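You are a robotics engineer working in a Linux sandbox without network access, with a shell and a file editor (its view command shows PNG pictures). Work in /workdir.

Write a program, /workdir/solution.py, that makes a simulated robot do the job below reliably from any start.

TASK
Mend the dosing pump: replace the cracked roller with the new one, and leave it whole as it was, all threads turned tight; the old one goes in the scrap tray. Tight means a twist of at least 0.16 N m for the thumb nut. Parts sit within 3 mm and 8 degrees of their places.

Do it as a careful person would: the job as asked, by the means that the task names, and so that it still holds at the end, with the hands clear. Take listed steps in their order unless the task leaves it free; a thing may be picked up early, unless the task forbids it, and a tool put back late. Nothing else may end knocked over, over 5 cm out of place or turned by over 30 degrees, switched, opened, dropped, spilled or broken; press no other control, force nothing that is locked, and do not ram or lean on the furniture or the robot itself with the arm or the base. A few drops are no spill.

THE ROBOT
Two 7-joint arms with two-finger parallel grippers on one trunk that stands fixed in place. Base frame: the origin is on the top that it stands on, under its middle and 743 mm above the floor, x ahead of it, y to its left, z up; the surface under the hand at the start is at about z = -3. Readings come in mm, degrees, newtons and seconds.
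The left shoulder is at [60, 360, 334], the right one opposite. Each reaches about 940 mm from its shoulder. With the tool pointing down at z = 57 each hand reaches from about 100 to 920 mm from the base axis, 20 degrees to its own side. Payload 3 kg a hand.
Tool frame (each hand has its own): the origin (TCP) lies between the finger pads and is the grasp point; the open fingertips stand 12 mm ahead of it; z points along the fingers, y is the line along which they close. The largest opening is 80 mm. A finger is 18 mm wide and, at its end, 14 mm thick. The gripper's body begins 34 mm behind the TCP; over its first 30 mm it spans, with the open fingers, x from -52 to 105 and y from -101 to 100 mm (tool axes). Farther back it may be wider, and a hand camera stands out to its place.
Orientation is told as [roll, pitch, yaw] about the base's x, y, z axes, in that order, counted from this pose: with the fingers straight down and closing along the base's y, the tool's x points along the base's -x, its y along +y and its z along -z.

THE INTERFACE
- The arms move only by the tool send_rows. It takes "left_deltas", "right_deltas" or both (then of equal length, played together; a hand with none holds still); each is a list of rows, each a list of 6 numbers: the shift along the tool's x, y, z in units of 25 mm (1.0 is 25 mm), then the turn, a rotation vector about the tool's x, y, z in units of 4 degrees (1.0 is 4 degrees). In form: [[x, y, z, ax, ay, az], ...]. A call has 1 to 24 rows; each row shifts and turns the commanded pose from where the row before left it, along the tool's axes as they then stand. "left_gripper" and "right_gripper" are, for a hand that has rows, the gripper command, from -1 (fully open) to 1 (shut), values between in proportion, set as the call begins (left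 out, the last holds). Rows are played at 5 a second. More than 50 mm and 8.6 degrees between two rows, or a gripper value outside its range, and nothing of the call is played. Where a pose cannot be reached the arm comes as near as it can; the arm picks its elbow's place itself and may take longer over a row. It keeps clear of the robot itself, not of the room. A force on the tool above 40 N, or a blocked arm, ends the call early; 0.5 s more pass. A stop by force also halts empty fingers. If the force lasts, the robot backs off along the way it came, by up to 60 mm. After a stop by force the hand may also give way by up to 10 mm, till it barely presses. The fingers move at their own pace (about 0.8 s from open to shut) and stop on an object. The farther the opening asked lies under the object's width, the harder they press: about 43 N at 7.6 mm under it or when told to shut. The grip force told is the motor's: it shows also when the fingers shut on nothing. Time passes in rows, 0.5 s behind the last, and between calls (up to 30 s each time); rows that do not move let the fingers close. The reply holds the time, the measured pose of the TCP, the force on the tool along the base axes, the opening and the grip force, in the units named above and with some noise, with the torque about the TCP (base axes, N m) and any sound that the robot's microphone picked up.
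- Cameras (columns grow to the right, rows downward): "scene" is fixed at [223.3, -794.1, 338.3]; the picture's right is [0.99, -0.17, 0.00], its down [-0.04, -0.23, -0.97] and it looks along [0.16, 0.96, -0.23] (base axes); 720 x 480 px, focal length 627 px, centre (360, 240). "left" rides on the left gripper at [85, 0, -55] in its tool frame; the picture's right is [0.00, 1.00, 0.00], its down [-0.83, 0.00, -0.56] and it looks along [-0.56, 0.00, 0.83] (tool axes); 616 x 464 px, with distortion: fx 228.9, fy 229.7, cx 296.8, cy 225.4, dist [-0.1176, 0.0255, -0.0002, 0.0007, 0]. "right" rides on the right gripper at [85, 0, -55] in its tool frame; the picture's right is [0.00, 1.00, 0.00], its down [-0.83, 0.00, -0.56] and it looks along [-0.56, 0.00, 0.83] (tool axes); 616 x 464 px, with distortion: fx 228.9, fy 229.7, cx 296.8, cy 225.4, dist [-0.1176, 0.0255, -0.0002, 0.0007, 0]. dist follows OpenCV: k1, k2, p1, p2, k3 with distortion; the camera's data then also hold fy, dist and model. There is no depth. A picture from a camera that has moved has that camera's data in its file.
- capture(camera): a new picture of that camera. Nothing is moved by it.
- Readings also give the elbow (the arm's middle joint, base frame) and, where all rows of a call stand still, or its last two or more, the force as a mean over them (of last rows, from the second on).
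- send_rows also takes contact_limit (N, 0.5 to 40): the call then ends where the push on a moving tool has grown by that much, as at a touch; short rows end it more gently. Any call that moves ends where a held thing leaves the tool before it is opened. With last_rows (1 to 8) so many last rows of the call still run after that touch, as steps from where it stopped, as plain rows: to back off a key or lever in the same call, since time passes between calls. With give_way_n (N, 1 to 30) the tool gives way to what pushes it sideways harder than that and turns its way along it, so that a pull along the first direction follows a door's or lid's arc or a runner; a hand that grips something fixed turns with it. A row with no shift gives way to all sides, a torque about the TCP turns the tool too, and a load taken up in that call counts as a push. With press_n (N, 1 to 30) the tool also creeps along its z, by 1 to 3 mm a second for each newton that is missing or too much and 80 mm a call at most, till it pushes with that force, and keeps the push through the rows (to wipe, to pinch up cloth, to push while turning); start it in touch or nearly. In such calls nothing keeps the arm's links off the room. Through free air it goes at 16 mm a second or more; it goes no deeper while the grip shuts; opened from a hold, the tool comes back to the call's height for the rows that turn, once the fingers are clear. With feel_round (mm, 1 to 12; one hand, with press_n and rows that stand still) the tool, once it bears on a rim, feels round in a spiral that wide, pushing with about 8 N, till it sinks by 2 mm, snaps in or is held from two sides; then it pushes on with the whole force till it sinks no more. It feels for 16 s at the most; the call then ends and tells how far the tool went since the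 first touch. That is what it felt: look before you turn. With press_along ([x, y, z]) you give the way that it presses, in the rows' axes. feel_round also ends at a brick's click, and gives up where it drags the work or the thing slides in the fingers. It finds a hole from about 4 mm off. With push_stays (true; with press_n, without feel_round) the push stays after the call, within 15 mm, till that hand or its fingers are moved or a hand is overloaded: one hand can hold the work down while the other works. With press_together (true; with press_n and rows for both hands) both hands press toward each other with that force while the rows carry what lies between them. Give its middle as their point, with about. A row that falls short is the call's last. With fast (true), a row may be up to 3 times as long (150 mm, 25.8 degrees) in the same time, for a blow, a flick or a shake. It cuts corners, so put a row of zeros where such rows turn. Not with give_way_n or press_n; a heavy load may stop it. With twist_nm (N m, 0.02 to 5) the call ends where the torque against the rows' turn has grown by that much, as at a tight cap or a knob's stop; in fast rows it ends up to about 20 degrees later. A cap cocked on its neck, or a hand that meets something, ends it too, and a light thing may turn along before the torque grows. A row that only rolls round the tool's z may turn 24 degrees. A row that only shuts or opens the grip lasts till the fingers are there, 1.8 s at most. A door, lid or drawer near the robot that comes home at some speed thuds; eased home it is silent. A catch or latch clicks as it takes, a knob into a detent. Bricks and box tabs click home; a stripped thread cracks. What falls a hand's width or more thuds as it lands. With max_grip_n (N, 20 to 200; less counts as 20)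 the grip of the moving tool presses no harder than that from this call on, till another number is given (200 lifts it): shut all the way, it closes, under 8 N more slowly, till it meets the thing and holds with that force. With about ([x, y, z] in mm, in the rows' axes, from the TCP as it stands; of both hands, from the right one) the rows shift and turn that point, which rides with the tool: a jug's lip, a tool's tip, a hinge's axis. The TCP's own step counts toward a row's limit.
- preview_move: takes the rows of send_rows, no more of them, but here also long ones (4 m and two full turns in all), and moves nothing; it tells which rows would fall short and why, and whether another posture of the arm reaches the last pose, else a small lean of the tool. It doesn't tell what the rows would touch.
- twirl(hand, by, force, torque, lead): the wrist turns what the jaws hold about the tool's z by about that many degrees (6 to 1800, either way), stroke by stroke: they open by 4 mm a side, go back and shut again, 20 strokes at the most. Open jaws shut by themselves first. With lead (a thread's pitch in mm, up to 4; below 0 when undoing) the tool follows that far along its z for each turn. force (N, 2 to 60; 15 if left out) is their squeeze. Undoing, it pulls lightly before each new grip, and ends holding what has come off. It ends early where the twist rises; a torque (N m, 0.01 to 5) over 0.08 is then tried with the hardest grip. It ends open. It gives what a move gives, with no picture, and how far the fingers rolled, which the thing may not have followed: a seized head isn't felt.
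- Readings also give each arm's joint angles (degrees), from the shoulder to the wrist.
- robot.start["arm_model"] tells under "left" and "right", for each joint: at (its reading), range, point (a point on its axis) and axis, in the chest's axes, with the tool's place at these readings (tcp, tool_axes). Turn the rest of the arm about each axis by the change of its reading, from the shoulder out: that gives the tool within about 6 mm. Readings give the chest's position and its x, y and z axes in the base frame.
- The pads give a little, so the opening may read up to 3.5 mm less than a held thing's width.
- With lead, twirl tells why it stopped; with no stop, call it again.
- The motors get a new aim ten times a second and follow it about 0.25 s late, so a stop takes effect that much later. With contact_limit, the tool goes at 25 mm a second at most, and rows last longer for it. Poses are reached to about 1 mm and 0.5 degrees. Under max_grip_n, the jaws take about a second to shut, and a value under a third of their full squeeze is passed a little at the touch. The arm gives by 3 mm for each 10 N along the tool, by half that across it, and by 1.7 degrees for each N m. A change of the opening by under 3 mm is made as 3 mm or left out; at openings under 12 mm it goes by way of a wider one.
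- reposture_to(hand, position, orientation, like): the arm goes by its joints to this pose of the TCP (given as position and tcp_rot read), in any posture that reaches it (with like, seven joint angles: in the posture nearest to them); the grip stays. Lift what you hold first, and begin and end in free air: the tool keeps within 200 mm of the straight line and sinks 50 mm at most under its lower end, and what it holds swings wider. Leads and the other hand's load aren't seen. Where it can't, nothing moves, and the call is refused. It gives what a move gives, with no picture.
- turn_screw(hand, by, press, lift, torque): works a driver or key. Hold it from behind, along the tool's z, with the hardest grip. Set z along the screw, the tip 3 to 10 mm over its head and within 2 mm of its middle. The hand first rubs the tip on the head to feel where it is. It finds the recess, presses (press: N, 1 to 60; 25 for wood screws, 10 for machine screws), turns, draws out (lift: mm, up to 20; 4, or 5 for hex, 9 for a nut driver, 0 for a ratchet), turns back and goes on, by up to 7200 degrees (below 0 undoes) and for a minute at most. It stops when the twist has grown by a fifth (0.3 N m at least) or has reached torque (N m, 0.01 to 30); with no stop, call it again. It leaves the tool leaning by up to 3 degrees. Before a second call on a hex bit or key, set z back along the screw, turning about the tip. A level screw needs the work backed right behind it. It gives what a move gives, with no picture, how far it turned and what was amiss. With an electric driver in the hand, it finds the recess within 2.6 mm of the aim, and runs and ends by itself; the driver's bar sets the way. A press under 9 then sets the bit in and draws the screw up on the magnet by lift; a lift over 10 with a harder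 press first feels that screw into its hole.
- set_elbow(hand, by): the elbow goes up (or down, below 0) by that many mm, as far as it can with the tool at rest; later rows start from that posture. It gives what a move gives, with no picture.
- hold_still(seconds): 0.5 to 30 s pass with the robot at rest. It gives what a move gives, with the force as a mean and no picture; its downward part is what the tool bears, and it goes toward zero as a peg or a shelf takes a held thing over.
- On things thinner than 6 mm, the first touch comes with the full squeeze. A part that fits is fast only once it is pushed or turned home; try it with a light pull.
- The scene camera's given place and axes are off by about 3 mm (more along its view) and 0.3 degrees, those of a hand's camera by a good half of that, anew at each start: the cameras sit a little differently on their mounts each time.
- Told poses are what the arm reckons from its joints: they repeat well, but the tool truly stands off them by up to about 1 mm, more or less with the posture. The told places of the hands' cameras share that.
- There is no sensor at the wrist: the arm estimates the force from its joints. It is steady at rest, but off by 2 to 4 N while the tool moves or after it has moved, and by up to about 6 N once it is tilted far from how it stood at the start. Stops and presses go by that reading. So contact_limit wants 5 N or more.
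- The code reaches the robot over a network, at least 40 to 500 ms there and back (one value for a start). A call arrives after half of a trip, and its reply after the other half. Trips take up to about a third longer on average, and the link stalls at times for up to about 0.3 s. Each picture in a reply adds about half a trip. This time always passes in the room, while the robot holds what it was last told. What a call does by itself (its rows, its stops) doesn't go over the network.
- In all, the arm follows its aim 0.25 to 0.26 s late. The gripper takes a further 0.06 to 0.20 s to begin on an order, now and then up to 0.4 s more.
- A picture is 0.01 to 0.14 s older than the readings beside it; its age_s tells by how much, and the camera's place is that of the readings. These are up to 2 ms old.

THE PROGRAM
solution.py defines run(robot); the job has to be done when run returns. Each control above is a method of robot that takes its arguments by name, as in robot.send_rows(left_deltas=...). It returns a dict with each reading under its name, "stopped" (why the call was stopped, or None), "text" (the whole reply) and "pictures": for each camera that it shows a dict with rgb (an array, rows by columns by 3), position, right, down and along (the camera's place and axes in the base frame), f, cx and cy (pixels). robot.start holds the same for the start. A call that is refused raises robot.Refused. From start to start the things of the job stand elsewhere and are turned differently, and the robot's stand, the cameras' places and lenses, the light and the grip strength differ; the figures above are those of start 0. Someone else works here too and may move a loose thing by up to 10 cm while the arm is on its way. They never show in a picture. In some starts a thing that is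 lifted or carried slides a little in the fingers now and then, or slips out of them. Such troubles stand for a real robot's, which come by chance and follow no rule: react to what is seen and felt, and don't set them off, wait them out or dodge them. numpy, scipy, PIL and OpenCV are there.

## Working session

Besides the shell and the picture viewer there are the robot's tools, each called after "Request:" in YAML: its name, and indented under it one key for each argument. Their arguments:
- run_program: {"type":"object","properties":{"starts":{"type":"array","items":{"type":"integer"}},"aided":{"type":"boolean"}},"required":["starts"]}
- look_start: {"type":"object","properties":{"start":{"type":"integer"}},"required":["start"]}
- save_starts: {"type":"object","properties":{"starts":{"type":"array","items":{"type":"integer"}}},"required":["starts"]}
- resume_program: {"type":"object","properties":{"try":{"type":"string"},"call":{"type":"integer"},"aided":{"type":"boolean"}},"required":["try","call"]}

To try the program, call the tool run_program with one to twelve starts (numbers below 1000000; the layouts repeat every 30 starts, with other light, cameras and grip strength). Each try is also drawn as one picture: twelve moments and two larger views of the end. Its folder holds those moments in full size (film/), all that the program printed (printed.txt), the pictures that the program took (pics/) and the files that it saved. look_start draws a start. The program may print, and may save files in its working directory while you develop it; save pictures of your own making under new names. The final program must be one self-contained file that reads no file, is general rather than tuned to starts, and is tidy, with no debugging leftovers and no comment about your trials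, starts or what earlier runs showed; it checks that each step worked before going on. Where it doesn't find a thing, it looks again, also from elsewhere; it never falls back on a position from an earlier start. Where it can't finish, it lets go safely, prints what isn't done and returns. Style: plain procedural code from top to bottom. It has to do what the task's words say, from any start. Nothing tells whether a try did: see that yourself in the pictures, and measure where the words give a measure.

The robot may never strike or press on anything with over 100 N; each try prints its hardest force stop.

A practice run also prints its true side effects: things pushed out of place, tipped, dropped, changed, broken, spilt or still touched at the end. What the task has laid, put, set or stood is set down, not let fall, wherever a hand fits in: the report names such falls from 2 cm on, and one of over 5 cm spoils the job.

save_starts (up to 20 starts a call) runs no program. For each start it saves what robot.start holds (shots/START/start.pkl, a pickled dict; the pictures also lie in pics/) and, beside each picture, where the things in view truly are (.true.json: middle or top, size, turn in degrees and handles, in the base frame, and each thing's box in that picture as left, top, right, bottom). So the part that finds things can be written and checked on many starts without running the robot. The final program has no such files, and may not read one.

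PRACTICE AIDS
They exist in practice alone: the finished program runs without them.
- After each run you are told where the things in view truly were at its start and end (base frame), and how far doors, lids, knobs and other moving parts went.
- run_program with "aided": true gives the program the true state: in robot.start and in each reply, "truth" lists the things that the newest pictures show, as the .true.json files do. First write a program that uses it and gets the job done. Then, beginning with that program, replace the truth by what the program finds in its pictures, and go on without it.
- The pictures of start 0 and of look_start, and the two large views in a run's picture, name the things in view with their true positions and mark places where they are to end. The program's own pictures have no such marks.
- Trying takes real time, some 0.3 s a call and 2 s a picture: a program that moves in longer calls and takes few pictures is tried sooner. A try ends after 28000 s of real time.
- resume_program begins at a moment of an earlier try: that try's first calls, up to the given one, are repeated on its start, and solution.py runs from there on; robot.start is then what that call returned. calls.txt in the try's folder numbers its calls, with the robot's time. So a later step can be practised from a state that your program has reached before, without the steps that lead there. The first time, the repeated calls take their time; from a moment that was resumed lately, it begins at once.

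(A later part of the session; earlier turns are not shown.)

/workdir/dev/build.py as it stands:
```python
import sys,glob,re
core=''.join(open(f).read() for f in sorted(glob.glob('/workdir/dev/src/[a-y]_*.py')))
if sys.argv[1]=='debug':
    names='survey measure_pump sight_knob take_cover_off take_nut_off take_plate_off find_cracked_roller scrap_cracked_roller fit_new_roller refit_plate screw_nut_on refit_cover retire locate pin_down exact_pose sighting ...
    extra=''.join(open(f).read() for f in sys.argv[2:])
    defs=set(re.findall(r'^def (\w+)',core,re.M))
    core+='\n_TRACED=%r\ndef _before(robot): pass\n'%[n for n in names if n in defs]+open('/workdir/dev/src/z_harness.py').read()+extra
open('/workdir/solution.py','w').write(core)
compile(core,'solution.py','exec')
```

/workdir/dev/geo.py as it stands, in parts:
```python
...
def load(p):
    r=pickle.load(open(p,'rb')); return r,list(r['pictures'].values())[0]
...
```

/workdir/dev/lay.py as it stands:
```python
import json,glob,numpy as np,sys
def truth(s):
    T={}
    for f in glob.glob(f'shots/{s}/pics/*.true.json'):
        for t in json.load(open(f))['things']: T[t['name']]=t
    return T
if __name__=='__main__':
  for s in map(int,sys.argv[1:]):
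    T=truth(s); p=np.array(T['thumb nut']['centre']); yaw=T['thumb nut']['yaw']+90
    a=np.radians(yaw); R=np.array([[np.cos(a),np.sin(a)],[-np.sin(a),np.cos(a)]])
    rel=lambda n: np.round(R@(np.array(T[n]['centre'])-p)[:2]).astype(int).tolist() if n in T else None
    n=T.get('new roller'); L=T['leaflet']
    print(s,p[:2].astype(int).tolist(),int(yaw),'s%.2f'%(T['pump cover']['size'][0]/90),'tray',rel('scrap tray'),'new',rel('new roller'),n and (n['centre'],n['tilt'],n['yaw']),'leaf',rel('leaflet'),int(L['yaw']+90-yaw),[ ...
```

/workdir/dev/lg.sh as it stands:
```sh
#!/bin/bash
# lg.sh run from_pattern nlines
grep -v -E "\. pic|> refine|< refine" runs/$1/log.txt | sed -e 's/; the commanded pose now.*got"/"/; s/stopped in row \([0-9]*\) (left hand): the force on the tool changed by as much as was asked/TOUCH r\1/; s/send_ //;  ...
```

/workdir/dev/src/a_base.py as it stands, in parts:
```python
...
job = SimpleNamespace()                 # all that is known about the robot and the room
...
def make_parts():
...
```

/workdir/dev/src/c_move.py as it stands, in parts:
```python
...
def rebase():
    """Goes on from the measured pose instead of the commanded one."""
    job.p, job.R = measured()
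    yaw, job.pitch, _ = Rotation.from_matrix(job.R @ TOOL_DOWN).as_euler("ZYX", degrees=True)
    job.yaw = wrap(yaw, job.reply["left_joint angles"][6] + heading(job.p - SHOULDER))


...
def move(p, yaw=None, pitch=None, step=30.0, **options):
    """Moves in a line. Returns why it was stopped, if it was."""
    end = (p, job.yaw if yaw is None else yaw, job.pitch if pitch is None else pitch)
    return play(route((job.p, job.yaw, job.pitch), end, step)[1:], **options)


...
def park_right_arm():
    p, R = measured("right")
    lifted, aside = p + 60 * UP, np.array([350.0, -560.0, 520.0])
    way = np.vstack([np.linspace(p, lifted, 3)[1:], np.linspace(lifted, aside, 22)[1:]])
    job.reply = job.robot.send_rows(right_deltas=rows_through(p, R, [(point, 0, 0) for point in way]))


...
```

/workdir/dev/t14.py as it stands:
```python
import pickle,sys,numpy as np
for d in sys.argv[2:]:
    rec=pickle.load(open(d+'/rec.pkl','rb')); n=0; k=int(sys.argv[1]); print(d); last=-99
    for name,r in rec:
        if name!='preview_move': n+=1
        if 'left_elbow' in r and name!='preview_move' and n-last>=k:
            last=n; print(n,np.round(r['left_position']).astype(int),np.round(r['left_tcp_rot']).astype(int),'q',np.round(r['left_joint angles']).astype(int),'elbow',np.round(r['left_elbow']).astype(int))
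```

```bash
cd /workdir/dev && ./lg.sh 023_start6 "> fit_new_roller" 70 1 300; ./lg.sh 023_start10 "> fit_new_roller" 400 1 300 | grep -B28 -A8 -m1 TROUBLE
```

```text
> fit_new_roller @147
> bring_over_seat new roller 81.00 
> locate new roller @147
> pin_down new roller [275.2, 348.0, 6.3] 
. 144 355s 24  [323.1, 410.5, 119.4] [0.0, 29.7, -3.0]  F [2.0, 0.0, -1.0] w 31.8  
. 145 356s 3  [323.0, 411.0, 46.3] [0.0, 29.9, -3.0]  F [1.0, 1.0, 1.0] w 31.8  
. 147 358s 4  [316.0, 279.9, 46.6] [0.3, 29.7, -3.1]  F [0.0, -0.0, -1.0] w 31.8  
. 149 360s 2  [320.3, 345.2, 46.6] [0.1, 29.8, -3.1]  F [-0.0, -1.0, -0.0] w 31.8  
> exact_pose new roller [view,view,view] [275.2, 348.0, 6.3] -7.68 14 
< exact_pose [[275.0, 348.0, 2.9],R(t0.8 y-0.0),[0.83,0.87,0.92]] 
< pin_down True EST new roller [275.0, 348.0, 2.3] err [1.0, 0.0, -0.7] truetilt 0
> pick_up new roller @154
. 151 362s 1 {'g': 0.20831365187713313} [320.3, 345.2, 46.6] [0.1, 29.8, -3.1]  F [-1.0, -1.0, -0.0] w 31.8  
> choose_grip new roller 
. preview 5 left hand would fall short: row 3, 4 (row 3: joint 4 at its end (1 is at the shoulder); short by 9.0 mm and 6.0 degrees; another p
. preview 5 left hand would fall short: row 3, 4 (row 3: joint 4 at its end (1 is at the shoulder); short by 9.0 mm and 6.0 degrees; another p
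. preview 5 left hand would fall short: row 3, 4 (row 3: joint 4 at its end (1 is at the shoulder); short by 10.0 mm and 6.0 degrees; another 
. preview 5 left hand would fall short: row 3, 4 (row 3: joint 4 at its end (1 is at the shoulder); short by 10.0 mm and 7.0 degrees; another 
. preview 5 left hand would fall short: row 3, 4 (row 3: joint 4 at its end (1 is at the shoulder); short by 10.0 mm and 8.0 degrees; another 
. preview 6 left hand would fall short: row 4, 5 (row 4: joint 4 at its end (1 is at the shoulder); short by 10.0 mm and 10.0 degrees; another
. preview 6 left hand would fall short: row 4, 5 (row 4: joint 4 at its end (1 is at the shoulder); short by 11.0 mm and 13.0 degrees; another
. preview 7 left hand would fall short: row 5, 6 (row 5: joint 4 at its end (1 is at the shoulder); short by 12.0 mm and 18.0 degrees; another
. preview 7 left hand would fall short: row 5, 6 (row 5: joint 4 at its end (1 is at the shoulder); short by 13.0 mm and 22.0 degrees; another
. preview 8 left hand would fall short: row 5, 6, 7 (row 5: joint 4 at its end (1 is at the shoulder); short by 5.0 mm and 7.0 degrees; anothe
. preview 8 left hand would fall short: row 5, 6, 7 (row 5: joint 4 at its end (1 is at the shoulder); short by 6.0 mm and 13.0 degrees; anoth
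. preview 9 left hand would fall short: row 6, 7, 8 (row 6: joint 4 at its end (1 is at the shoulder); short by 9.0 mm and 22.0 degrees; anoth
. preview 9 left hand would fall short: row 5, 6, 7, 8, 9 (row 5: joint 4 at its end (1 is at the shoulder); short by 3.0 mm and 6.0 degrees; 
. preview 10 left hand would fall short: row 8, 9, 10 (row 8: joint 4, 7 at its end (1 is at the shoulder); short by 7.0 mm and 21.0 degrees; a
. preview 11 left hand would fall short: row 9, 10 (row 9: the arm would meet the robot's body; short by 3.0 mm and 12.0 degrees; another postu
< choose_grip [[0.0, -0.0, 1.0],[[275.0, 348.0, 14.3],-195.00,0]] 
. 152 368s 1  [320.0, 345.1, 56.4] [0.1, 29.8, -3.1]  F [1.0, -1.0, -1.0] w 31.8  
. 153 374s 24  [277.8, 347.5, 56.3] [0.0, 2.4, 179.7]  F [0.0, 0.0, -1.0] w 31.8  
. 154 375s 2  [274.7, 347.8, 56.7] [-0.1, 0.0, 164.8]  F [-1.0, 0.0, 0.0] w 31.8  
. 155 376s 1  [274.0, 348.5, 48.2] [-0.1, 0.0, 165.1]  F [0.0, 0.0, -0.0] w 31.8  
. 156 377s 1  [274.7, 348.6, 48.3] [-0.1, 0.0, 165.0]  F [-0.0, 0.0, -0.0] w 31.8  
. 157 378s 1  [275.2, 347.5, 48.1] [-0.1, 0.0, 165.0]  F [0.0, 0.0, -1.0] w 31.8  
. 158 379s 1  [275.1, 347.7, 48.1] [0.3, 0.2, 165.0]  F [-1.0, 0.0, -1.0] w 31.8  
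> still_there new roller 
< still_there True 
. 160 382s 9 {'cl': 7} [274.9, 347.7, 14.2] [0.3, 0.2, 165.0]  F [1.0, 0.0, 0.0] w 31.8  
. 161 383s 1  [274.9, 347.7, 14.4] [0.3, 0.2, 165.0]  F [1.0, 0.0, 0.0] w 31.8  
. 162 384s 1 {'g': 1.0} [274.9, 347.7, 14.3] [0.3, 0.2, 165.0]  F [1.0, 0.0, 0.0] w 17.6  
> seen_in_hand view 
< seen_in_hand [-0.7, -0.1] 
. 164 387s 6  [274.9, 347.7, 26.5] [0.3, 0.2, 165.0]  F [-0.0, 1.0, -2.0] w 17.6  HOLD new roller err [-1.0, -0.1, -0.5] tilt 0
. 165 388s 4  [275.5, 347.9, 46.6] [0.3, 0.2, 165.1]  F [1.0, -1.0, 0.0] w 17.6  HOLD new roller err [-1.5, 0.2, -0.4] tilt 0
< pick_up True 
. 166 390s 4  [274.9, 348.5, 122.1] [0.3, 0.2, 165.0] q[100.0, 6.0, -103.0] F [-1.0, 1.0, -2.0] w 17.6  HOLD new roller err [-1.0, -0.3, -0.9] tilt 0
. 167 395s 24  [325.9, 181.3, 120.8] [-0.1, -0.5, -56.4] q[84.0, 21.0, -60.0] F [-1.0, 0.0, 0.0] w 17.6 ['left hand out of reach, approached as far as the arm can: row 20 (row 20: joint 6, 7 at its end (1 is at the shoulder); short by 9.0 mm and 5.0 degrees)'] HOLD new roller err [-0.2, -0.1, -0.2] 
!! TROUBLE the arm falls short of its aim
!! TROUBLE the arm falls short of its aim
> draw_back @187
. 168 396s 7  [325.4, 181.1, 124.8] [0.4, -0.7, -56.4] q[86.0, 20.0, -62.0] F [-1.0, 0.0, 0.0] w 17.6 ['left hand out of reach, approached as far as the arm can: row 2 (row 2: joint 6, 7 at its end (1 is at the shoulder); short by 6.0 mm and 0.0 degrees)'] HOLD new roller err [0.3, -0.5, -0.2] tilt 
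!! TROUBLE the arm falls short of its aim
> draw_back @188
. 169 397s 7  [325.5, 182.3, 127.3] [-0.3, -1.0, -56.4] q[86.0, 20.0, -62.0] F [-2.0, -0.0, 0.0] w 17.6 ['left hand out of reach, approached as far as the arm can: row 2 (row 2: joint 6, 7 at its end (1 is at the shoulder); short by 6.0 mm and 0.0 degrees)'] HOLD new roller err [0.3, -0.5, -0.7] til
!! TROUBLE the arm falls short of its aim
> draw_back @189
. 170 398s 7  [325.2, 182.8, 131.0] [0.2, -1.2, -56.4] q[88.0, 19.0, -64.0] F [0.0, 2.0, -0.0] w 17.6 ['left hand out of reach, approached as far as the arm can: row 2 (row 2: joint 6, 7 at its end (1 is at the shoulder); short by 5.0 mm and 0.0 degrees)'] HOLD new roller err [0.6, -0.1, 0.0] tilt 1
!! TROUBLE the arm falls short of its aim
> draw_back @190
. 171 399s 6  [324.0, 183.6, 134.1] [0.5, -1.8, -56.4] q[91.0, 18.0, -67.0] F [0.0, 1.0, 0.0] w 17.6 ['left hand out of reach, approached as far as the arm can: row 2 (row 2: joint 6, 7 at its end (1 is at the shoulder); short by 7.0 mm and 0.0 degrees)'] HOLD new roller err [-0.1, -0.4, -0.8] tilt 
!! TROUBLE the arm falls short of its aim
> draw_back @191
. 172 400s 6  [323.9, 184.3, 137.5] [-0.2, -2.1, -56.4] q[90.0, 18.0, -67.0] F [0.0, 1.0, -1.0] w 17.6 ['left hand out of reach, approached as far as the arm can: row 2 (row 2: joint 6, 7 at its end (1 is at the shoulder); short by 7.0 mm and 0.0 degrees)'] HOLD new roller err [0.1, -0.0, -0.5] tilt
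!! TROUBLE the arm falls short of its aim
> draw_back @192
. 173 402s 6  [323.8, 184.9, 140.8] [0.1, -2.7, -56.4] q[93.0, 17.0, -69.0] F [-0.0, 1.0, 0.0] w 17.6 ['left hand out of reach, approached as far as the arm can: row 2 (row 2: joint 6, 7 at its end (1 is at the shoulder); short by 7.0 mm and 0.0 degrees)'] HOLD new roller err [0.6, 0.2, -0.2] tilt 3
!! TROUBLE the arm falls short of its aim
> draw_back @193
. 161 496s 21  [334.1, 260.4, 117.4] [-0.2, 29.7, -32.9]  F [2.0, -2.0, 2.0] w 31.6  
. 162 498s 3  [334.2, 260.1, 39.0] [-0.1, 30.0, -32.8]  F [1.0, -1.0, 3.0] w 31.6  
. 164 500s 4  [263.5, 150.6, 39.5] [0.1, 29.8, -32.8]  F [1.0, -2.0, 1.0] w 31.6  
. 166 502s 2  [299.0, 206.1, 39.4] [-0.2, 29.8, -32.8]  F [1.0, -3.0, -0.0] w 31.6  
> exact_pose new roller [view,view,view] [261.0, 230.0, -1.6] -10.41 14 
< exact_pose [[263.9, 232.0, 1.0],R(t1.7 y-0.0),[0.83,0.87,0.93]] 
< pin_down True EST new roller [263.9, 232.0, 0.1] err [0.9, -0.0, -0.9] truetilt 0
> pick_up new roller @171
. 168 505s 1 {'g': 0.210024914675768} [298.8, 205.8, 39.4] [-0.1, 29.8, -32.8]  F [1.0, -3.0, -0.0] w 31.6  
> choose_grip new roller 
< choose_grip [[0.0, -0.0, 1.0],[[263.9, 232.0, 12.1],0.00,0]] 
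. 169 507s 1  [298.7, 206.0, 55.5] [-0.1, 29.8, -32.8]  F [1.0, -2.0, -0.0] w 31.6  
. 170 511s 6  [263.1, 232.7, 55.7] [0.1, -0.1, 0.2] q[135.0, 22.0, -75.0] F [1.0, -1.0, 1.0] w 31.6  
. 171 512s 1  [263.0, 232.2, 47.7] [0.1, -0.1, 0.1] q[130.0, 25.0, -69.0] F [1.0, -1.0, 4.0] w 31.6  
. 172 514s 1  [263.8, 232.4, 45.4] [0.1, -0.1, 0.1] q[129.0, 26.0, -68.0] F [0.0, -2.0, 2.0] w 31.6  
. 173 515s 1  [263.6, 231.9, 46.7] [0.1, 0.0, 0.0] q[130.0, 25.0, -69.0] F [-0.0, -1.0, 2.0] w 31.6  
> still_there new roller 
< still_there True 
. 175 518s 9 {'cl': 7} [263.5, 231.9, 11.9] [-0.3, 0.1, 0.0] q[119.0, 36.0, -56.0] F [1.0, -2.0, 2.0] w 31.6  
. 176 520s 1  [263.4, 231.9, 11.9] [-0.3, 0.2, 0.0] q[119.0, 36.0, -56.0] F [1.0, -2.0, 2.0] w 31.6  
. 177 521s 1  [263.9, 231.8, 12.3] [0.1, -0.1, 0.0] q[120.0, 36.0, -56.0] F [2.0, 0.0, 2.0] w 31.6  
. 178 522s 1 {'g': 1.0} [263.9, 231.9, 12.3] [0.1, -0.1, 0.0] q[120.0, 36.0, -56.0] F [1.0, 0.0, 2.0] w 17.6  
> seen_in_hand view 
< seen_in_hand [-1.1, -0.8] 
. 180 525s 6  [264.1, 232.1, 24.5] [0.1, -0.1, 0.0] q[122.0, 32.0, -59.0] F [2.0, -1.0, -1.0] w 17.6  HOLD new roller err [0.0, -0.1, -1.7] tilt 0
. 181 527s 4  [263.8, 231.9, 43.9] [0.1, 0.0, 0.0] q[127.0, 25.0, -66.0] F [-1.0, -1.0, 1.0] w 17.6  HOLD new roller err [0.7, 0.1, -1.3] tilt 0
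< pick_up True 
. 182 528s 4  [264.7, 230.9, 66.6] [0.1, 0.0, 0.0] q[148.0, 41.0, -82.0] F [-0.0, -2.0, 1.0] w 17.6 ['left hand out of reach, approached as far as the arm can: row 2 (row 2: joint 4 at its end (1 is at the shoulder); short by 16.0 mm and 0.0 degrees)'] HOLD new roller err [0.6, 0.1, -0.6] tilt 0
!! TROUBLE the arm falls short of its aim
!! TROUBLE the arm falls short of its aim
> draw_back @187
. 183 530s 6  [265.8, 230.3, 67.8] [0.1, -0.1, -0.1] q[149.0, 44.0, -83.0] F [1.0, -2.0, 0.0] w 17.6 ['left hand out of reach, approached as far as the arm can: row 1 (row 1: joint 4 at its end (1 is at the shoulder); short by 3.0 mm and 0.0 degrees)'] HOLD new roller err [0.7, -0.3, -1.4] tilt 0
!! TROUBLE the arm falls short of its aim
> draw_back @188
. 184 531s 6  [267.1, 230.1, 70.0] [0.1, -0.1, -0.1] q[149.0, 45.0, -83.0] F [1.0, -1.0, 2.0] w 17.6 ['left hand out of reach, approached as far as the arm can: row 1 (row 1: joint 4 at its end (1 is at the shoulder); short by 3.0 mm and 0.0 degrees)'] HOLD new roller err [0.1, -0.1, -1.2] tilt 0
!! TROUBLE the arm falls short of its aim
> draw_back @189
```

```bash
cd /workdir/dev && python -c "
import pickle,numpy as np
s=pickle.load(open('shots/0/start.pkl','rb'))
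m=s['arm_model']
print(m.keys())
for k,v in m['left'].items():
    if isinstance(v,list) and isinstance(v[0],dict):
        for j in v: print(j)
    else: print(k,v)
print([k for k in s])
"; python lay.py $(seq 0 29)
```

```text
dict_keys(['left', 'right'])
at [2.07, -24.22, 4.66, 136.13, 2.02, 67.95, 5.5]
range [[-164.0, 164.0], [-99.0, 99.0], [-164.0, 164.0], [6.0, 174.0], [-164.0, 164.0], [-33.0, 179.0], [-209.0, 119.0]]
point [[60.0, 360.0, 0.0], [60.0, 360.0, 0.0], [-69.6, 364.7, 288.2], [5.1, 355.3, 322.0], [390.0, 314.8, 254.8], [390.0, 314.8, 254.8], [477.7, 306.4, 147.9]]
axis [[0.0, 0.0, -1.0], [0.0362, 0.9993, 0.0], [0.41, -0.0148, -0.912], [0.1102, 0.9934, 0.0334], [-0.9231, 0.0898, 0.374], [0.0971, 0.9953, 0.0007], [-0.0016, -0.0005, 1.0]]
slides [False, False, False, False, False, False, False]
tcp [477.9, 306.4, 47.9]
tool_axes [[-1.0, 0.0013, -0.0016], [0.0013, 1.0, 0.0006], [0.0016, 0.0005, -1.0]]
['stopped', 'text', 'clock', 'left_position', 'left_tcp_rot', 'left_contact_force', 'left_ft_torque', 'left_width', 'left_gripper_force', 'left_joint angles', 'left_elbow', 'right_position', 'right_tcp_rot', 'right_contact_force', 'right_ft_torque', 'right_width', 'right_gripper_force', 'right_joint angles', 'right_elbow', 'chest position', 'chest axes', 'pictures', 'arm_model']
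0 [362, 101] -4 s1.00 tray [-1, -280] new [-195, -53] ([164.0, 62.0, 8.0], 0, -17.0) leaf [266, 55] 16 [427, 196, 270]
1 [367, 90] -2 s0.96 tray None new [-112, 47] ([257.0, 141.0, 6.0], 0, 3.0) leaf [305, -43] -10 [391, 179, 247]
2 [309, 25] -5 s0.96 tray [-3, -279] new [79, 52] ([392.0, 70.0, 4.0], 90, -98.0) leaf [237, 48] 11 [402, 184, 254]
3 [324, 55] -7 s1.02 tray None new [31, 135] ([371.0, 185.0, 8.0], 0, 39.0) leaf [258, 29] -16 [455, 208, 287]
4 [338, 65] 2 s1.00 tray [-1, -280] new [68, 237] ([398.0, 304.0, 1.0], 0, 160.0) leaf [290, 25] -19 [403, 185, 254]
5 [320, 12] -6 s0.96 tray [-2, -280] new [-4, 126] ([329.0, 138.0, 7.0], 0, -149.0) leaf [223, -86] -4 [422, 194, 267]
6 [332, 105] -7 s0.96 tray None new [-87, 234] ([274.0, 348.0, 3.0], 0, -98.0) leaf [226, -103] -14 [425, 195, 268]
7 [282, 62] 5 s0.97 tray None new [-22, 276] ([236.0, 335.0, 5.0], 0, -149.0) leaf [265, -45] 20 [436, 200, 275]
8 [328, 111] -2 s0.98 tray [-1, -280] new [121, 289] ([459.0, 396.0, 5.0], 0, 101.0) leaf [238, 31] 6 [421, 193, 266]
9 [375, 73] -3 s0.99 tray [-1, -280] new [95, -141] ([462.0, -73.0, 3.0], 0, 106.0) leaf [283, -131] -10 [399, 183, 252]
10 [363, -27] 4 s0.96 tray [-2, -281] new None None leaf [209, -77] 0 [445, 204, 281]
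11 [284, 96] -2 s0.96 tray None new [115, 59] ([401.0, 151.0, 8.0], 0, 134.0) leaf [308, -63] 15 [392, 180, 248]
12 [274, 118] 3 s0.96 tray None new [-127, 7] ([147.0, 118.0, 5.0], 0, 95.0) leaf [281, -80] 18 [418, 192, 264]
13 [358, 134] -3 s0.97 tray [-1, -280] new [-140, -38] ([216.0, 103.0, 7.0], 0, 57.0) leaf [339, -2] -1 [409, 188, 258]
14 [343, -1] -6 s1.02 tray [-2, -280] new [-14, 313] ([362.0, 312.0, 7.0], 0, -153.0) leaf [221, 50] -17 [424, 194, 268]
15 [317, 59] -3 s1.02 tray [3, -280] new [-45, -97] ([267.0, -36.0, 7.0], 18, 20.0) leaf [261, 80] 11 [453, 208, 286]
16 [306, -18] -4 s1.01 tray [0, -280] new [-103, 156] ([214.0, 145.0, 10.0], 0, -96.0) leaf [262, -124] -12 [435, 199, 275]
17 [343, 115] -6 s0.99 tray None new [-85, 64] ([265.0, 188.0, 8.0], 0, -91.0) leaf [264, 78] -20 [411, 188, 259]
18 [252, 132] 7 s0.97 tray None new [-22, 130] ([214.0, 258.0, 1.0], 0, 30.0) leaf [225, 1] -3 [400, 183, 252]
19 [363, 14] 7 s1.02 tray [-1, -280] new [-41, 291] ([287.0, 298.0, 3.0], 0, 80.0) leaf [244, -64] 11 [429, 197, 271]
20 [311, 141] 1 s0.96 tray None new [16, 136] ([325.0, 277.0, 4.0], 0, 46.0) leaf [279, -58] 12 [453, 208, 286]
21 [337, -9] 6 s1.00 tray [-2, -280] new [49, 276] ([357.0, 271.0, 4.0], 0, 7.0) leaf [278, -20] -10 [453, 208, 286]
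22 [355, 137] 1 s0.98 tray [-2, -280] new [-162, -70] ([194.0, 64.0, 7.0], 0, 141.0) leaf [265, -102] -7 [436, 200, 275]
23 [357, 51] 1 s0.98 tray [1, -280] new [-119, 140] ([236.0, 189.0, 4.0], 0, -114.0) leaf [291, 123] 7 [407, 187, 257]
24 [327, 82] 2 s0.97 tray None new [104, 13] ([430.0, 99.0, 10.0], 0, -147.0) leaf [268, -113] 8 [437, 200, 276]
25 [305, 97] -2 s0.99 tray [1, -280] new [93, 72] ([400.0, 166.0, 6.0], 0, 176.0) leaf [250, -63] -7 [437, 200, 276]
26 [300, 75] -2 s1.00 tray [-3, -280] new [26, 179] ([332.0, 253.0, 4.0], 0, -26.0) leaf [202, 3] 6 [447, 205, 283]
27 [313, 111] 1 s0.99 tray [-1, -280] new [73, -110] ([388.0, 2.0, 3.0], 0, -114.0) leaf [252, -21] -5 [413, 189, 261]
28 [262, -46] -7 s1.02 tray [0, -280] new None None leaf [244, -101] 14 [424, 194, 268]
29 [271, 97] 4 s1.01 tray None new [52, -176] ([335.0, -75.0, 6.0], 0, 172.0) leaf [284, 62] 21 [392, 180, 247]
```

```bash
cd /workdir/dev && python t14.py 9 runs/023_start5 | cut -c1-140; ./lg.sh 023_start0 "> refit_plate" 400 1 260 | grep -B22 -A12 -m1 "passed its limit"
```

```text
runs/023_start5
1 [503 197 356] [0 0 0] q [ 11 -14   8 131   2  64  18] elbow [ 60 348 660]
11 [290  30 345] [ 0 20  0] q [ 27 -19  19 134  20  79  38] elbow [ 22 349 658]
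20 [318  12 124] [0 0 0] q [ 27   5  26 150  -5  25  57] elbow [134 282 642]
29 [318  12 156] [0 0 0] q [ 27  -1  27 150   1  31  52] elbow [104 296 651]
38 [319  12 114] [0 0 0] q [ 27   7  25 150  -7  24  58] elbow [144 278 639]
47 [201  17  68] [  0   0 -30] q [ 38   9  25 160 -19  12  51] elbow [137 256 634]
56 [405  12 161] [0 0 0] q [ 21   7  24 139  -5  35  49] elbow [154 288 638]
65 [319  12  97] [ 0  0 40] q [ 40   9  12 150  -6  21  98] elbow [149 263 633]
74 [ 307 -136   24] [   0    0 -120] q [ 39  36  22 123 -31  26 -35] elbow [234 180 544]
83 [405  12 150] [0 0 0] q [ 27   8  18 140  -4  32  48] elbow [158 281 635]
92 [319  12  84] [  0   0 -66] q [ 29  12  22 149 -13  20  -3] elbow [170 264 626]
101 [ 216 -153   14] [  0   1 -66] q [ 52  35  18 126 -27  23  26] elbow [192 150 547]
111 [404  11 132] [0 0 0] q [ 31  11  14 139  -6  30  50] elbow [168 272 629]
120 [301  14  81] [ 0  0 -6] q [ 37  11  16 152 -11  18  57] elbow [158 258 629]
129 [ 294 -266   23] [0 0 0] q [ 57  48  14  97 -17  37  80] elbow [201 108 486]
138 [ 379 -267  122] [0 0 0] q [ 51  42  14  89 -12  50  70] elbow [214 135 514]
147 [398 117  82] [  0  12 -16] q [ 18  13  16 145   0  34  18] elbow [193 293 625]
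156 [329 138  18] [  0   0 -45] q [ 32  18   2 161 -25   2  13] elbow [210 265 608]
165 [302  13  99] [ 0  0 -6] q [ 18   9  34 152 -13  21  58] elbow [158 279 635]
174 [302  15 125] [ 0 -1 -6] q [ 18   3  36 152  -6  25  54] elbow [126 288 646]
183 [438  48  73] [ 0  5 -7] q [ 25  21  13 136  -4  29  34] elbow [221 264 601]
192 [366 122  52] [   0    0 -105] q [ 10  15  21 156 -27  12 -47] elbow [206 303 620]
201 [367 123  31] [   0    0 -105] q [ 16  19  15 154 -33   9 -42] elbow [226 292 607]
210 [302  14  80] [ 0  0 -6] q [ 17  14  33 151 -23  19  66] elbow [181 275 625]
219 [387 -53 128] [0 0 0] q [ 18  19  32 132 -18  34  64] elbow [205 265 611]
228 [ 300 -154   75] [0 0 0] q [ 35  31  28 122 -27  33  83] elbow [222 197 566]
237 [ 216 -153   14] [  0   0 -66] q [ 34  41  34 124 -49  30  40] elbow [248 176 528]
247 [320  12 109] [  0   0 -66] q [ -6  13  54 149 -26  25   6] elbow [185 305 631]
256 [330  31 346] [0 0 0] q [-12 -40  55 138  34  72  23] elbow [-89 258 606]
265 [391 -72 150] [0 0 0] q [ 52  15   1 128   0  36  53] elbow [160 232 617]
274 [ 306 -137   52] [   0    0 -120] q [ 40  32  22 124 -26  28 -39] elbow [219 188 562]
283 [ 306 -136   10] [   0    0 -120] q [ 42  38  19 122 -28  24 -36] elbow [231 170 537]
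293 [319  12 105] [0 0 0] q [ 40   8  12 150  -4  22  57] elbow [143 267 636]
303 [319  12  94] [ 0  0 69] q [ -22   31   67  146  -56   35 -199] elbow [264 361 589]
312 [404  78 350] [0 0 0] q [ 44 -18  -4 136  -1  63  40] elbow [ 48 379 660]
322 [256 -67 129] [  0   8 -16] q [ 58  10   6 139   8  37  41] elbow [125 241 631]
331 [201  17 101] [  0   0 -30] q [ 57   1  10 162   0  17  38] elbow [ 95 279 649]
341 [201  16  78] [  0   0 -30] q [ 56   6  10 161  -4  14  40] elbow [111 257 640]
350 [201  16  73] [  0  10 -30] q [ 57   8  10 155  11  25  26] elbow [117 247 635]
359 [274  -5 134] [  0   8 -16] q [ 50   3   8 148   9  35  35] elbow [114 277 645]
369 [200  18  67] [  0   0 -30] q [ 55   8  11 160  -8  11  44] elbow [120 248 635]
378 [200  18 178] [  0   0 -30] q [ 55 -15  14 161   6  34  34] elbow [ 42 351 660]
387 [202  17  72] [  0  10 -30] q [ 55   8  12 156  10  24  28] elbow [119 248 635]
396 [274  -5 134] [  0   8 -16] q [ 48   3  10 148   9  35  34] elbow [114 277 645]
405 [201  21  78] [  0   0 -30] q [ 52   6  14 162  -6  13  42] elbow [113 261 641]
414 [318  12 127] [0 0 0] q [ 43   4  10 150  -2  26  54] elbow [125 280 644]
423 [404  78 176] [0 0 0] q [ 36  -2   4 147   1  35  39] elbow [115 314 653]
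. 409 834s 3  [451.6, 11.1, 121.3] [-0.2, 0.4, -0.1]  F [-1.0, -0.0, -1.0] w 32.6  
. 410 835s 2  [451.3, 11.4, 74.2] [-0.2, 0.4, -0.1]  F [-1.0, 1.0, 0.0] w 32.6  
. 412 837s 4  [451.1, -118.6, 74.3] [0.1, 0.4, -0.1]  F [-2.0, 2.0, 1.0] w 32.6  
. 414 839s 2  [451.0, -53.6, 74.8] [-0.4, 0.3, -0.2]  F [-2.0, 1.0, -0.0] w 32.6  
> exact_pose rotor plate [view,view,view] [366.6, -55.0, 4.9] -3.59 14 
< exact_pose [[367.0, -54.9, 5.5],R(t0.5 y55.7),[0.62,0.67,0.74]] 
< pin_down True EST rotor plate [367.0, -54.9, 3.9] err [1.8, -0.6, -1.1] truetilt 0
> look_at_tray 
. 416 842s 2  [451.5, -53.8, 127.3] [-0.2, 0.3, -0.2]  F [-1.0, -1.0, -0.0] w 32.6  
. 417 844s 5  [385.6, -178.4, 127.8] [-0.1, 0.3, -0.1]  F [-1.0, -1.0, -1.0] w 32.6  
> find_tray [view] 
< find_tray True 
> pick_up rotor plate @433
. 419 846s 1 {'g': 0.135663395904437} [385.6, -178.1, 127.8] [-0.2, 0.4, -0.1]  F [-1.0, -1.0, -1.0] w 35.6  
> choose_grip rotor plate 
< choose_grip [[0.0, 0.0, 1.0],[[367.0, -54.9, 14.8],-64.28,0]] 
. 420 850s 9  [367.2, -53.7, 127.8] [-0.6, 0.1, -64.4]  F [-1.0, 1.0, -2.0] w 35.6  
. 421 851s 3  [366.6, -53.7, 51.3] [-0.6, 0.2, -64.3]  F [-2.0, 1.0, 1.0] w 35.6  
. 422 852s 1  [366.8, -53.8, 44.3] [-0.6, 0.1, -64.3]  F [-1.0, 2.0, 1.0] w 35.6  
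. 423 853s 1  [366.8, -54.9, 48.3] [0.3, 0.1, -64.2]  F [-1.0, 3.0, 1.0] w 35.6  
> still_there rotor plate 
< still_there True 
. 425 857s 9 {'cl': 7} [367.0, -54.6, 14.6] [0.1, 0.0, -64.3]  F [-2.0, 0.0, 0.0] w 35.6 ['stops so far: 1, the hardest at 40 N', 'stopped in row 9 (left hand): the force on the tool passed its limit at 40 N (the readings are from after the stop); the commande
. 426 858s 1  [367.0, -54.6, 14.6] [0.1, 0.0, -64.2]  F [-2.0, 0.0, 0.0] w 35.6 ['stops so far: 1, the hardest at 40 N'] 
. 427 860s 1 {'g': 1.0} [367.0, -54.6, 14.6] [0.1, 0.0, -64.2]  F [-2.0, 0.0, 0.0] w 20.4 ['stops so far: 1, the hardest at 40 N'] 
> seen_in_hand view 
< seen_in_hand [-2.0, 3.2] 
. 429 862s 6  [366.8, -54.9, 27.2] [0.2, -0.1, -64.2]  F [-2.0, 0.0, 1.0] w 20.4 ['stops so far: 1, the hardest at 40 N'] 
. 430 864s 4  [367.0, -55.3, 47.0] [0.1, -0.1, -64.2]  F [-2.0, 0.0, 0.0] w 20.4 ['stops so far: 1, the hardest at 40 N'] 
< pick_up True 
. 431 866s 4  [366.7, -55.1, 130.3] [0.1, 0.0, -64.2]  F [-1.0, -1.0, 1.0] w 20.4 ['stops so far: 1, the hardest at 40 N'] 
. 432 868s 8  [362.5, 100.1, 129.8] [0.2, -0.1, -64.2]  F [-1.0, -0.0, -1.0] w 20.4 ['stops so far: 1, the hardest at 40 N'] 
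. 433 870s 1  [362.7, 99.9, 124.1] [0.2, 0.0, -64.2]  F [-2.0, 0.0, 0.0] w 20.4 ['stops so far: 1, the hardest at 40 N'] 
> hold_has_changed 
> seen_in_hand view 
```

```bash
cd /workdir/dev && grep -n -A3 "^ *\. 42[3-8] " runs/023_start0/log.txt | grep -E "pic|425" | cut -c1-500; ./lg.sh 023_start0 "> refit_plate" 400 1 220 | grep -A32 -m1 "^\. 433"; cat mont.py; cat off.py
```

```text
751-        . pic 81 call 424
755:      . 425 857s send_ 9 {'contact_limit': 7} [367.0, -54.6, 14.6] [0.1, 0.0, -64.3]  F [-2.0, 0.0, 0.0] w 35.6 ['stops so far: 1, the hardest at 40 N', 'stopped in row 9 (left hand): the force on the tool passed its limit at 40 N (the readings are from after the stop); the commanded pose is now the measured one'] 
758-      . pic 82 call 428
. 433 870s 1  [362.7, 99.9, 124.1] [0.2, 0.0, -64.2]  F [-2.0, 0.0, 0.0] w 20.4 ['stops so far: 1, the hardest at 40 N'] 
> hold_has_changed 
> seen_in_hand view 
< seen_in_hand [-1.5, 2.0] 
< hold_has_changed False 
. 435 871s 1  [362.6, 99.8, 115.3] [0.2, -0.1, -64.2]  F [-2.0, 0.0, -0.0] w 20.4 ['stops so far: 1, the hardest at 40 N'] 
. 436 872s 1  [363.4, 100.3, 114.4] [-0.3, 0.3, -64.3]  F [-3.0, -0.0, -0.0] w 20.4 ['stops so far: 1, the hardest at 40 N'] 
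< bring_over_seat None EST rotor plate [363.4, 100.1, 103.7] err [-1.8, 154.4, 98.7] truetilt 0
> feed_on rotor plate -3 10 @452
. 437 874s 1  [363.3, 100.0, 114.7] [-0.2, 0.3, -64.2]  F [-3.0, 0.0, -1.0] w 20.4 ['stops so far: 1, the hardest at 40 N'] 
. 438 877s 14 {'cl': 9} [363.3, 100.0, 93.4] [-0.2, 0.3, -64.2]  F [-1.0, 1.0, -2.0] w 20.3 ['stops so far: 1, the hardest at 40 N', "TOUCH r14"] 
. 439 879s 4 {'cl': 11} [363.3, 100.0, 93.2] [-0.1, 0.3, -64.0]  F [-1.0, 1.0, -2.0] w 20.3 ['stops so far: 1, the hardest at 40 N', "TOUCH r4"] 
< feed_on None EST rotor plate [363.4, 99.8, 82.5] err [-1.8, 154.1, 77.5] truetilt 0
. 440 880s 1 {'cl': 15} [363.0, 99.9, 95.1] [0.4, 0.0, -62.0]  F [-1.0, 1.0, -2.0] w 20.3 ['stops so far: 1, the hardest at 40 N'] 
. 441 882s 5 {'cl': 9} [362.9, 99.8, 92.7] [0.4, 0.0, -62.0]  F [-2.0, 2.0, -1.0] w 20.3 ['stops so far: 1, the hardest at 40 N', "TOUCH r5"] 
. 442 884s 3 {'cl': 11} [362.9, 99.9, 92.6] [-0.1, 0.2, -61.7]  F [-1.0, 1.0, -2.0] w 20.3 ['stops so far: 1, the hardest at 40 N', "TOUCH r3"] 
. 443 885s 1 {'cl': 15} [363.1, 99.9, 94.8] [-0.1, 0.2, -67.4]  F [-1.0, 1.0, -2.0] w 20.3 ['stops so far: 1, the hardest at 40 N'] 
. 444 886s 4 {'cl': 9} [363.3, 100.0, 93.9] [0.0, 0.2, -67.3]  F [-1.0, 0.0, -0.0] w 20.3 ['stops so far: 1, the hardest at 40 N', "TOUCH r3"] 
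. 445 888s 4 {'cl': 11} [363.4, 100.0, 93.9] [0.0, 0.2, -67.3]  F [-2.0, 2.0, 0.0] w 20.3 ['stops so far: 1, the hardest at 40 N', "TOUCH r4"] 
. 446 889s 2 {'cl': 15} [363.4, 100.5, 95.7] [-0.1, 0.2, -58.8]  F [-2.0, 0.0, -1.0] w 20.3 ['stops so far: 1, the hardest at 40 N'] 
. 447 891s 5 {'cl': 9} [363.4, 100.0, 89.1] [0.0, 0.2, -58.8]  F [-4.0, 1.0, 5.0] w 20.3 ['stops so far: 1, the hardest at 40 N'] HOLD rotor plate err [1.5, -0.6, -0.6] tilt 0
> push_home rotor plate 15 
. 448 894s 10 {'press_n': 15} [363.4, 99.9, 89.1] [0.0, 0.1, -58.9]  F [-6.0, 4.0, 14.0] w 20.3 ['stops so far: 1, the hardest at 40 N'] HOLD rotor plate err [1.6, -0.6, -0.6] tilt 0
. 449 896s 1 {'g': 0.135663395904437} [363.4, 99.9, 89.1] [0.0, 0.2, -58.8]  F [-1.0, 0.0, -0.0] w 34.3 ['stops so far: 1, the hardest at 40 N'] 
> check_seated rotor plate @465
. 450 897s 2  [363.4, 100.9, 144.6] [0.0, 0.2, -58.9]  F [-2.0, 1.0, -0.0] w 34.3 ['stops so far: 1, the hardest at 40 N'] 
. 451 900s 8  [449.3, 159.6, 143.5] [-0.1, 3.6, -4.1]  F [0.0, 0.0, -3.0] w 34.3 ['stops so far: 1, the hardest at 40 N'] 
. 453 902s 4  [439.3, 28.8, 143.4] [0.1, 3.7, -4.3]  F [-1.0, 0.0, -1.0] w 34.3 ['stops so far: 1, the hardest at 40 N'] 
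. 455 904s 2  [444.4, 94.1, 143.6] [0.0, 3.7, -4.4]  F [-1.0, 2.0, -1.0] w 34.3 ['stops so far: 1, the hardest at 40 N'] 
< check_seated None EST rotor plate [363.2, 100.0, 79.2] err [1.0, -0.7, 0.2] truetilt 0
> screw_nut_on @472
> bring_over_seat thumb nut 97.00 
> locate thumb nut @472
import sys, cv2, numpy as np
def montage(ims, cols, w=None):
    if w: ims=[cv2.resize(i,(w,int(i.shape[0]*w/i.shape[1])),interpolation=cv2.INTER_AREA if w<i.shape[1] else cv2.INTER_CUBIC) for i in ims]
    H=max(i.shape[0] for i in ims); W=max(i.shape[1] for i in ims)
    rows=(len(ims)+cols-1)//cols
    out=np.zeros((rows*H,cols*W,3),np.uint8)
    for k,i in enumerate(ims):
        out[k//cols*H:k//cols*H+i.shape[0],k%cols*W:k%cols*W+i.shape[1]]=i
    return out
if __name__=='__main__':
    out=sys.argv[1]; cols=int(sys.argv[2]); w=int(sys.argv[3])
    cv2.imwrite(out,montage([cv2.imread(p) for p in sys.argv[4:]],cols,w))
import sys,pickle,time,glob,json,numpy as np,cv2
sys.path.insert(0,'/workdir/dev')
from mont import montage
from lay import truth
for f in sorted(glob.glob('/workdir/dev/src/[a-y]_*.py')): exec(compile(open(f).read(),f,'exec'))
def reset():
    job.__dict__.clear(); job.scale=1.0; job.table=0.0; job.camera_error=np.zeros(3); job.held=None; job.tray=None; job.pins=[]; job.leaflet=[]; job.white=None; job.pump=None; job.failed_grips=[]; make_parts()
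def pv(path):
    r=pickle.load(open(path,'rb')); pic=list(r['pictures'].values())[0]
    R=Rotation.from_euler('xyz',r['left_tcp_rot'],degrees=True).as_matrix()@TOOL_DOWN
    if job.white is None: learn_colours(pic)
    v=make_view(pic,R,r['left_width']); v['truth']={t['name']:t for t in r.get('truth') or []}; v['tcp']=np.array(r['left_position']); return v
def overlay(part,v,p,R,sc=3,m=14):
    a=window(part,v,p,R,m)
    if a is None: return np.zeros((10,10,3),np.uint8)
    im=cv2.resize(v['rgb'][a][...,::-1].copy(),None,fx=sc,fy=sc,interpolation=cv2.INTER_CUBIC)
    for c,_,_ in part.pieces:
        uv=(project(v,job.scale*c@R.T+p)-(a[1].start,a[0].start)+.5)*sc-.5
        cv2.polylines(im,[cv2.convexHull((uv*16).astype(np.int32))],True,(0,255,0),1,cv2.LINE_AA,4)
    return im
def recs(run):
    return pickle.load(open(run+'/rec.pkl','rb'))
def rv(run,n,rec=None):
    rec=rec or recs(run)
    T={}
    for name,r in rec:
        for t in r.get('truth') or []: T[t['name']]=t
        if name=='capture' and r['n']==n: break
    pic=dict(r['pic'],rgb=cv2.imread(f'{run}/v{n:03d}.png')[...,::-1].copy())
    st=r['state']
    if st['white'] is None: learn_colours(pic)
    else: job.white,job.table_tint=st['white'],st['table_tint']
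    job.camera_error,job.scale,job.table=st['camera_error'],st['scale'],st['table']
    v=make_view(pic,r['R'],r['width']); v['truth']=dict(T); v['tcp']=r['tcp']; return v
def crop(v,p,key='rgb',h=45,sc=3):
    u=project(v,p)[0].round().astype(int)
    im=v[key]
    im=im[...,::-1] if key=='rgb' else np.dstack([np.clip(im*255,0,255).astype(np.uint8)]*3)
    im=cv2.copyMakeBorder(np.ascontiguousarray(im),h,h,h,h,cv2.BORDER_CONSTANT)
    return cv2.resize(im[u[1]:u[1]+2*h,u[0]:u[0]+2*h],None,fx=sc,fy=sc,interpolation=cv2.INTER_CUBIC)
```

```bash
cd /workdir/dev && python mont.py m.png 2 616 runs/023_start0/v081.png runs/023_start0/v082.png && python - <<'E'
import pickle
rec=pickle.load(open('runs/023_start0/rec.pkl','rb')); n=0
for name,r in rec:
    if name!='preview_move': n+=1
    if 423<=n<=428 and name!='preview_move':
        print(n,name,[ (t['name'],t['centre'],t.get('tilt'),t.get('yaw')) for t in r.get('truth') or [] if t['name'] in('rotor plate','thumb nut','pump cover','scrap tray')])
        if n==425: print(r['text'])
E
```

```text
423 send_rows []
424 capture []
425 send_rows []
clock: 856.9
left_position: [367.0, -54.6, 14.6]
left_tcp_rot: [0.1, 0.0, -64.3]
left_contact_force: [-1.5, 0.4, 0.3]
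left_ft_torque: [-0.24, -0.26, 0.0]
left_width: 35.6
left_gripper_force: 0.1
left_joint angles: [50.1, 30.9, 2.7, 131.5, -4.9, 17.6, -7.1]
left_elbow: [206.0, 179.1, 562.9]
right_position: [348.4, -560.6, 519.1]
right_tcp_rot: [0.0, 0.1, 0.0]
right_contact_force: [1.2, 1.8, 1.9]
right_ft_torque: [-0.28, 0.19, 0.2]
right_width: 80.0
right_gripper_force: 0.0
right_joint angles: [2.5, -41.2, -24.2, 124.6, -15.7, 93.9, -17.3]
right_elbow: [-90.0, -399.9, 621.1]
left joints allow a turn about the tool's z of: [240.0, -170.0]
chest position: [-0.1, 0.0, 333.8]
chest axes: [[1.0, 0.0, 0.0], [0.0, 1.0, 0.0], [0.0, 0.0, 1.0]]
stops so far: 1, the hardest at 40 N
stopped in row 9 (left hand): the force on the tool passed its limit at 40 N (the readings are from after the stop); the commanded pose is now the measured one
426 send_rows []
427 send_rows []
428 capture []
```

View /workdir/dev/m.png

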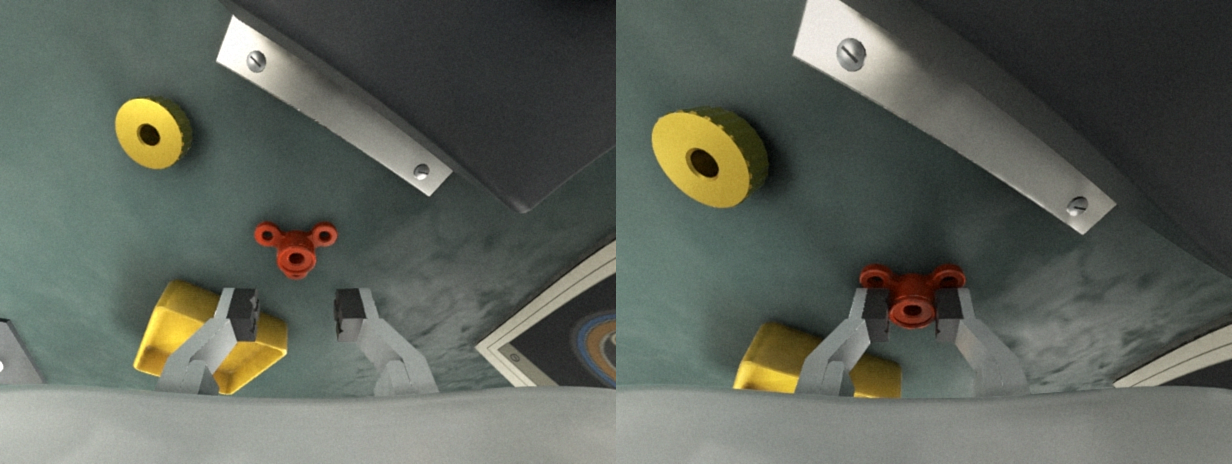

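```bash
cd /workdir/dev && cat > /tmp/extra.py <<'E'

def _resumed(robot):
    job.__dict__.update(robot=robot, reply=robot.start, yaw=0.0, held=None, tangled=False, failed_grips=[],
                        white=None, camera_error=np.zeros(3), scale=1.0, table=0.0, pump=None, pins=[], leaflet=[], tray=None)
    make_parts(); park_right_arm(); rebase()
    def show(tag):
        r=job.reply; print(tag, np.round(r['left_position']).astype(int), np.round(r['left_tcp_rot']).astype(int), np.round(r['left_joint angles']).astype(int), np.round(r['left_elbow']).astype(int), 't', r['clock'])
    def elbow(by):
        job.reply=robot.set_elbow(hand='left',by=by); show('elbow %d'%by); print('   ',[l for l in job.reply['text'].split('\n') if not l.startswith(('left_','right_','chest','clock','left joints'))])
    def go(p,y,pi):
        try: move(np.array(p,float),y,pi)
        except OutOfReach: print([l for l in job.reply['text'].split('\n') if 'reach' in l])
        show('go')
    go([330,30,200],0,0); elbow(200)
    go([330,30,200],-190,0); go([330,30,200],0,0); go([330,30,200],-190,0); elbow(200); elbow(200)
    go([330,30,200],0,0); elbow(200)
    go([360,300,130],0,0); elbow(200); go([360,300,130],-190,0); elbow(200)
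    go([300,300,130],-190,0); go([380,100,130],-50,0); elbow(200); elbow(200)
    go([300,-250,170],-50,0); elbow(200)
    go([300,-250,170],-50,-30); elbow(200)
E
python build.py debug /tmp/extra.py
```

```text
(no output)
```

Request:
run_program:
  starts: [1]

```text
start 1: the program ran to its end; ended at 67 s after 27 calls; force stops 0; side effects: none; picture: runs/024_start1/film.png
truly, at the start (base frame, mm): new roller middle [257.0, 141.0, 6.0], turned 3.0 degrees; pump roller middle [375.0, 74.0, 56.0], turned -92.0 degrees; pump roller middle [376.0, 105.0, 56.0], turned -92.0 degrees; rotor plate middle [362.0, 90.0, 74.0], turned -92.0 degrees; thumb nut middle [367.0, 90.0, 86.0], turned -92.0 degrees; pump cover middle [367.0, 90.0, 80.0], turned -92.0 degrees; cracked roller middle [349.0, 90.0, 56.0], turned -92.0 degrees; leaflet middle [670.0, 36.0, 119.0], turned -102.0 degrees
truly, at the end (base frame, mm): new roller middle [257.0, 141.0, 6.0], turned 3.0 degrees; pump roller middle [375.0, 74.0, 56.0], turned -92.0 degrees; pump roller middle [376.0, 105.0, 56.0], turned -92.0 degrees; rotor plate middle [362.0, 90.0, 74.0], turned -92.0 degrees; thumb nut middle [367.0, 90.0, 86.0], turned -92.0 degrees; pump cover middle [367.0, 90.0, 80.0], turned -92.0 degrees; cracked roller middle [349.0, 90.0, 56.0], turned -92.0 degrees; scrap top [356.0, -190.0, -1.0], turned -95.0 degrees; scrap tray middle [356.0, -190.0, 9.0], turned -95.0 degrees
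ched as far as the arm can: row 1']
go [330  30 200] [  0   0 170] [  40   -8   11  150    2   38 -141] [ 76 326 659] t 16.9
go [330  30 200] [0 0 0] [ 23  -9  28 150   7  38  46] [ 64 316 658] t 23.6
go [330  30 199] [  0   0 170] [  40   -8   11  150    2   38 -142] [ 77 326 658] t 30.2
elbow 200 [330  30 199] [  0   0 170] [  40   -8   11  150    2   38 -141] [ 77 326 658] t 31.2
    ['left hand out of reach, approached as far as the arm can: row 1']
elbow 200 [330  30 199] [  0   0 170] [  40   -8   11  150    2   38 -141] [ 77 326 658] t 32.2
    ['left hand out of reach, approached as far as the arm can: row 1']
go [330  30 200] [0 0 0] [ 23  -9  28 150   7  38  46] [ 63 316 658] t 38.9
elbow 200 [330  30 200] [0 0 0] [ 23  -9  28 150   7  38  46] [ 64 316 658] t 39.9
    ['left hand out of reach, approached as far as the arm can: row 1']
go [360 300 130] [0 0 0] [  8 -16   5 173   4  22   9] [ 54 354 661] t 42.8
elbow 200 [360 300 130] [0 0 0] [  7 -15   5 173   4  22   9] [ 54 353 661] t 43.8
    ['left hand out of reach, approached as far as the arm can: row 1']
go [360 300 129] [  0   0 170] [  37  -17  -33  172  -23   24 -163] [ 65 412 656] t 50.4
elbow 200 [360 300 129] [  0   0 170] [  37  -17  -33  172  -23   24 -163] [ 65 412 656] t 51.4
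    ['left hand out of reach, approached as far as the arm can: row 1']
["left hand out of reach, approached as far as the arm can: row 2 (row 2: the arm would meet the robot's body; short by 13.0 mm and 0.0 degrees)"]
go [332 300 129] [  0   0 170] [  58  -32  -63  174  -55   35 -142] [ 48 516 621] t 52.8
go [380  99 131] [  0   0 -50] [ 76   1 -36 154   1  26 -11] [125 303 649] t 57.3
elbow 200 [380 100 131] [  0   0 -50] [ 75   1 -36 154   1  26 -12] [125 304 649] t 58.3
    ['left hand out of reach, approached as far as the arm can: row 1']
elbow 200 [380 100 131] [  0   0 -50] [ 75   1 -36 154   1  26 -12] [125 304 649] t 59.3
    ['left hand out of reach, approached as far as the arm can: row 1']
go [ 300 -251  171] [  0   0 -50] [ 91  32 -25 102  17  50   8] [ 92 130 564] t 62.8
elbow 200 [ 299 -250  171] [  0   0 -50] [ 80  30 -12 102   8  49  13] [118 141 569] t 64.1
    ['left hand out of reach, approached as far as the arm can: row 1']
go [ 299 -251  171] [  0 -30 -50] [ 94  26 -25 123  -5   5  28] [ 82 152 585] t 65.6
elbow 200 [ 299 -250  171] [  0 -30 -50] [ 94  26 -25 123  -5   5  28] [ 82 152 585] t 66.6
    ['left hand out of reach, approached as far as the arm can: row 1']
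clock 66.6 cpu 1
```

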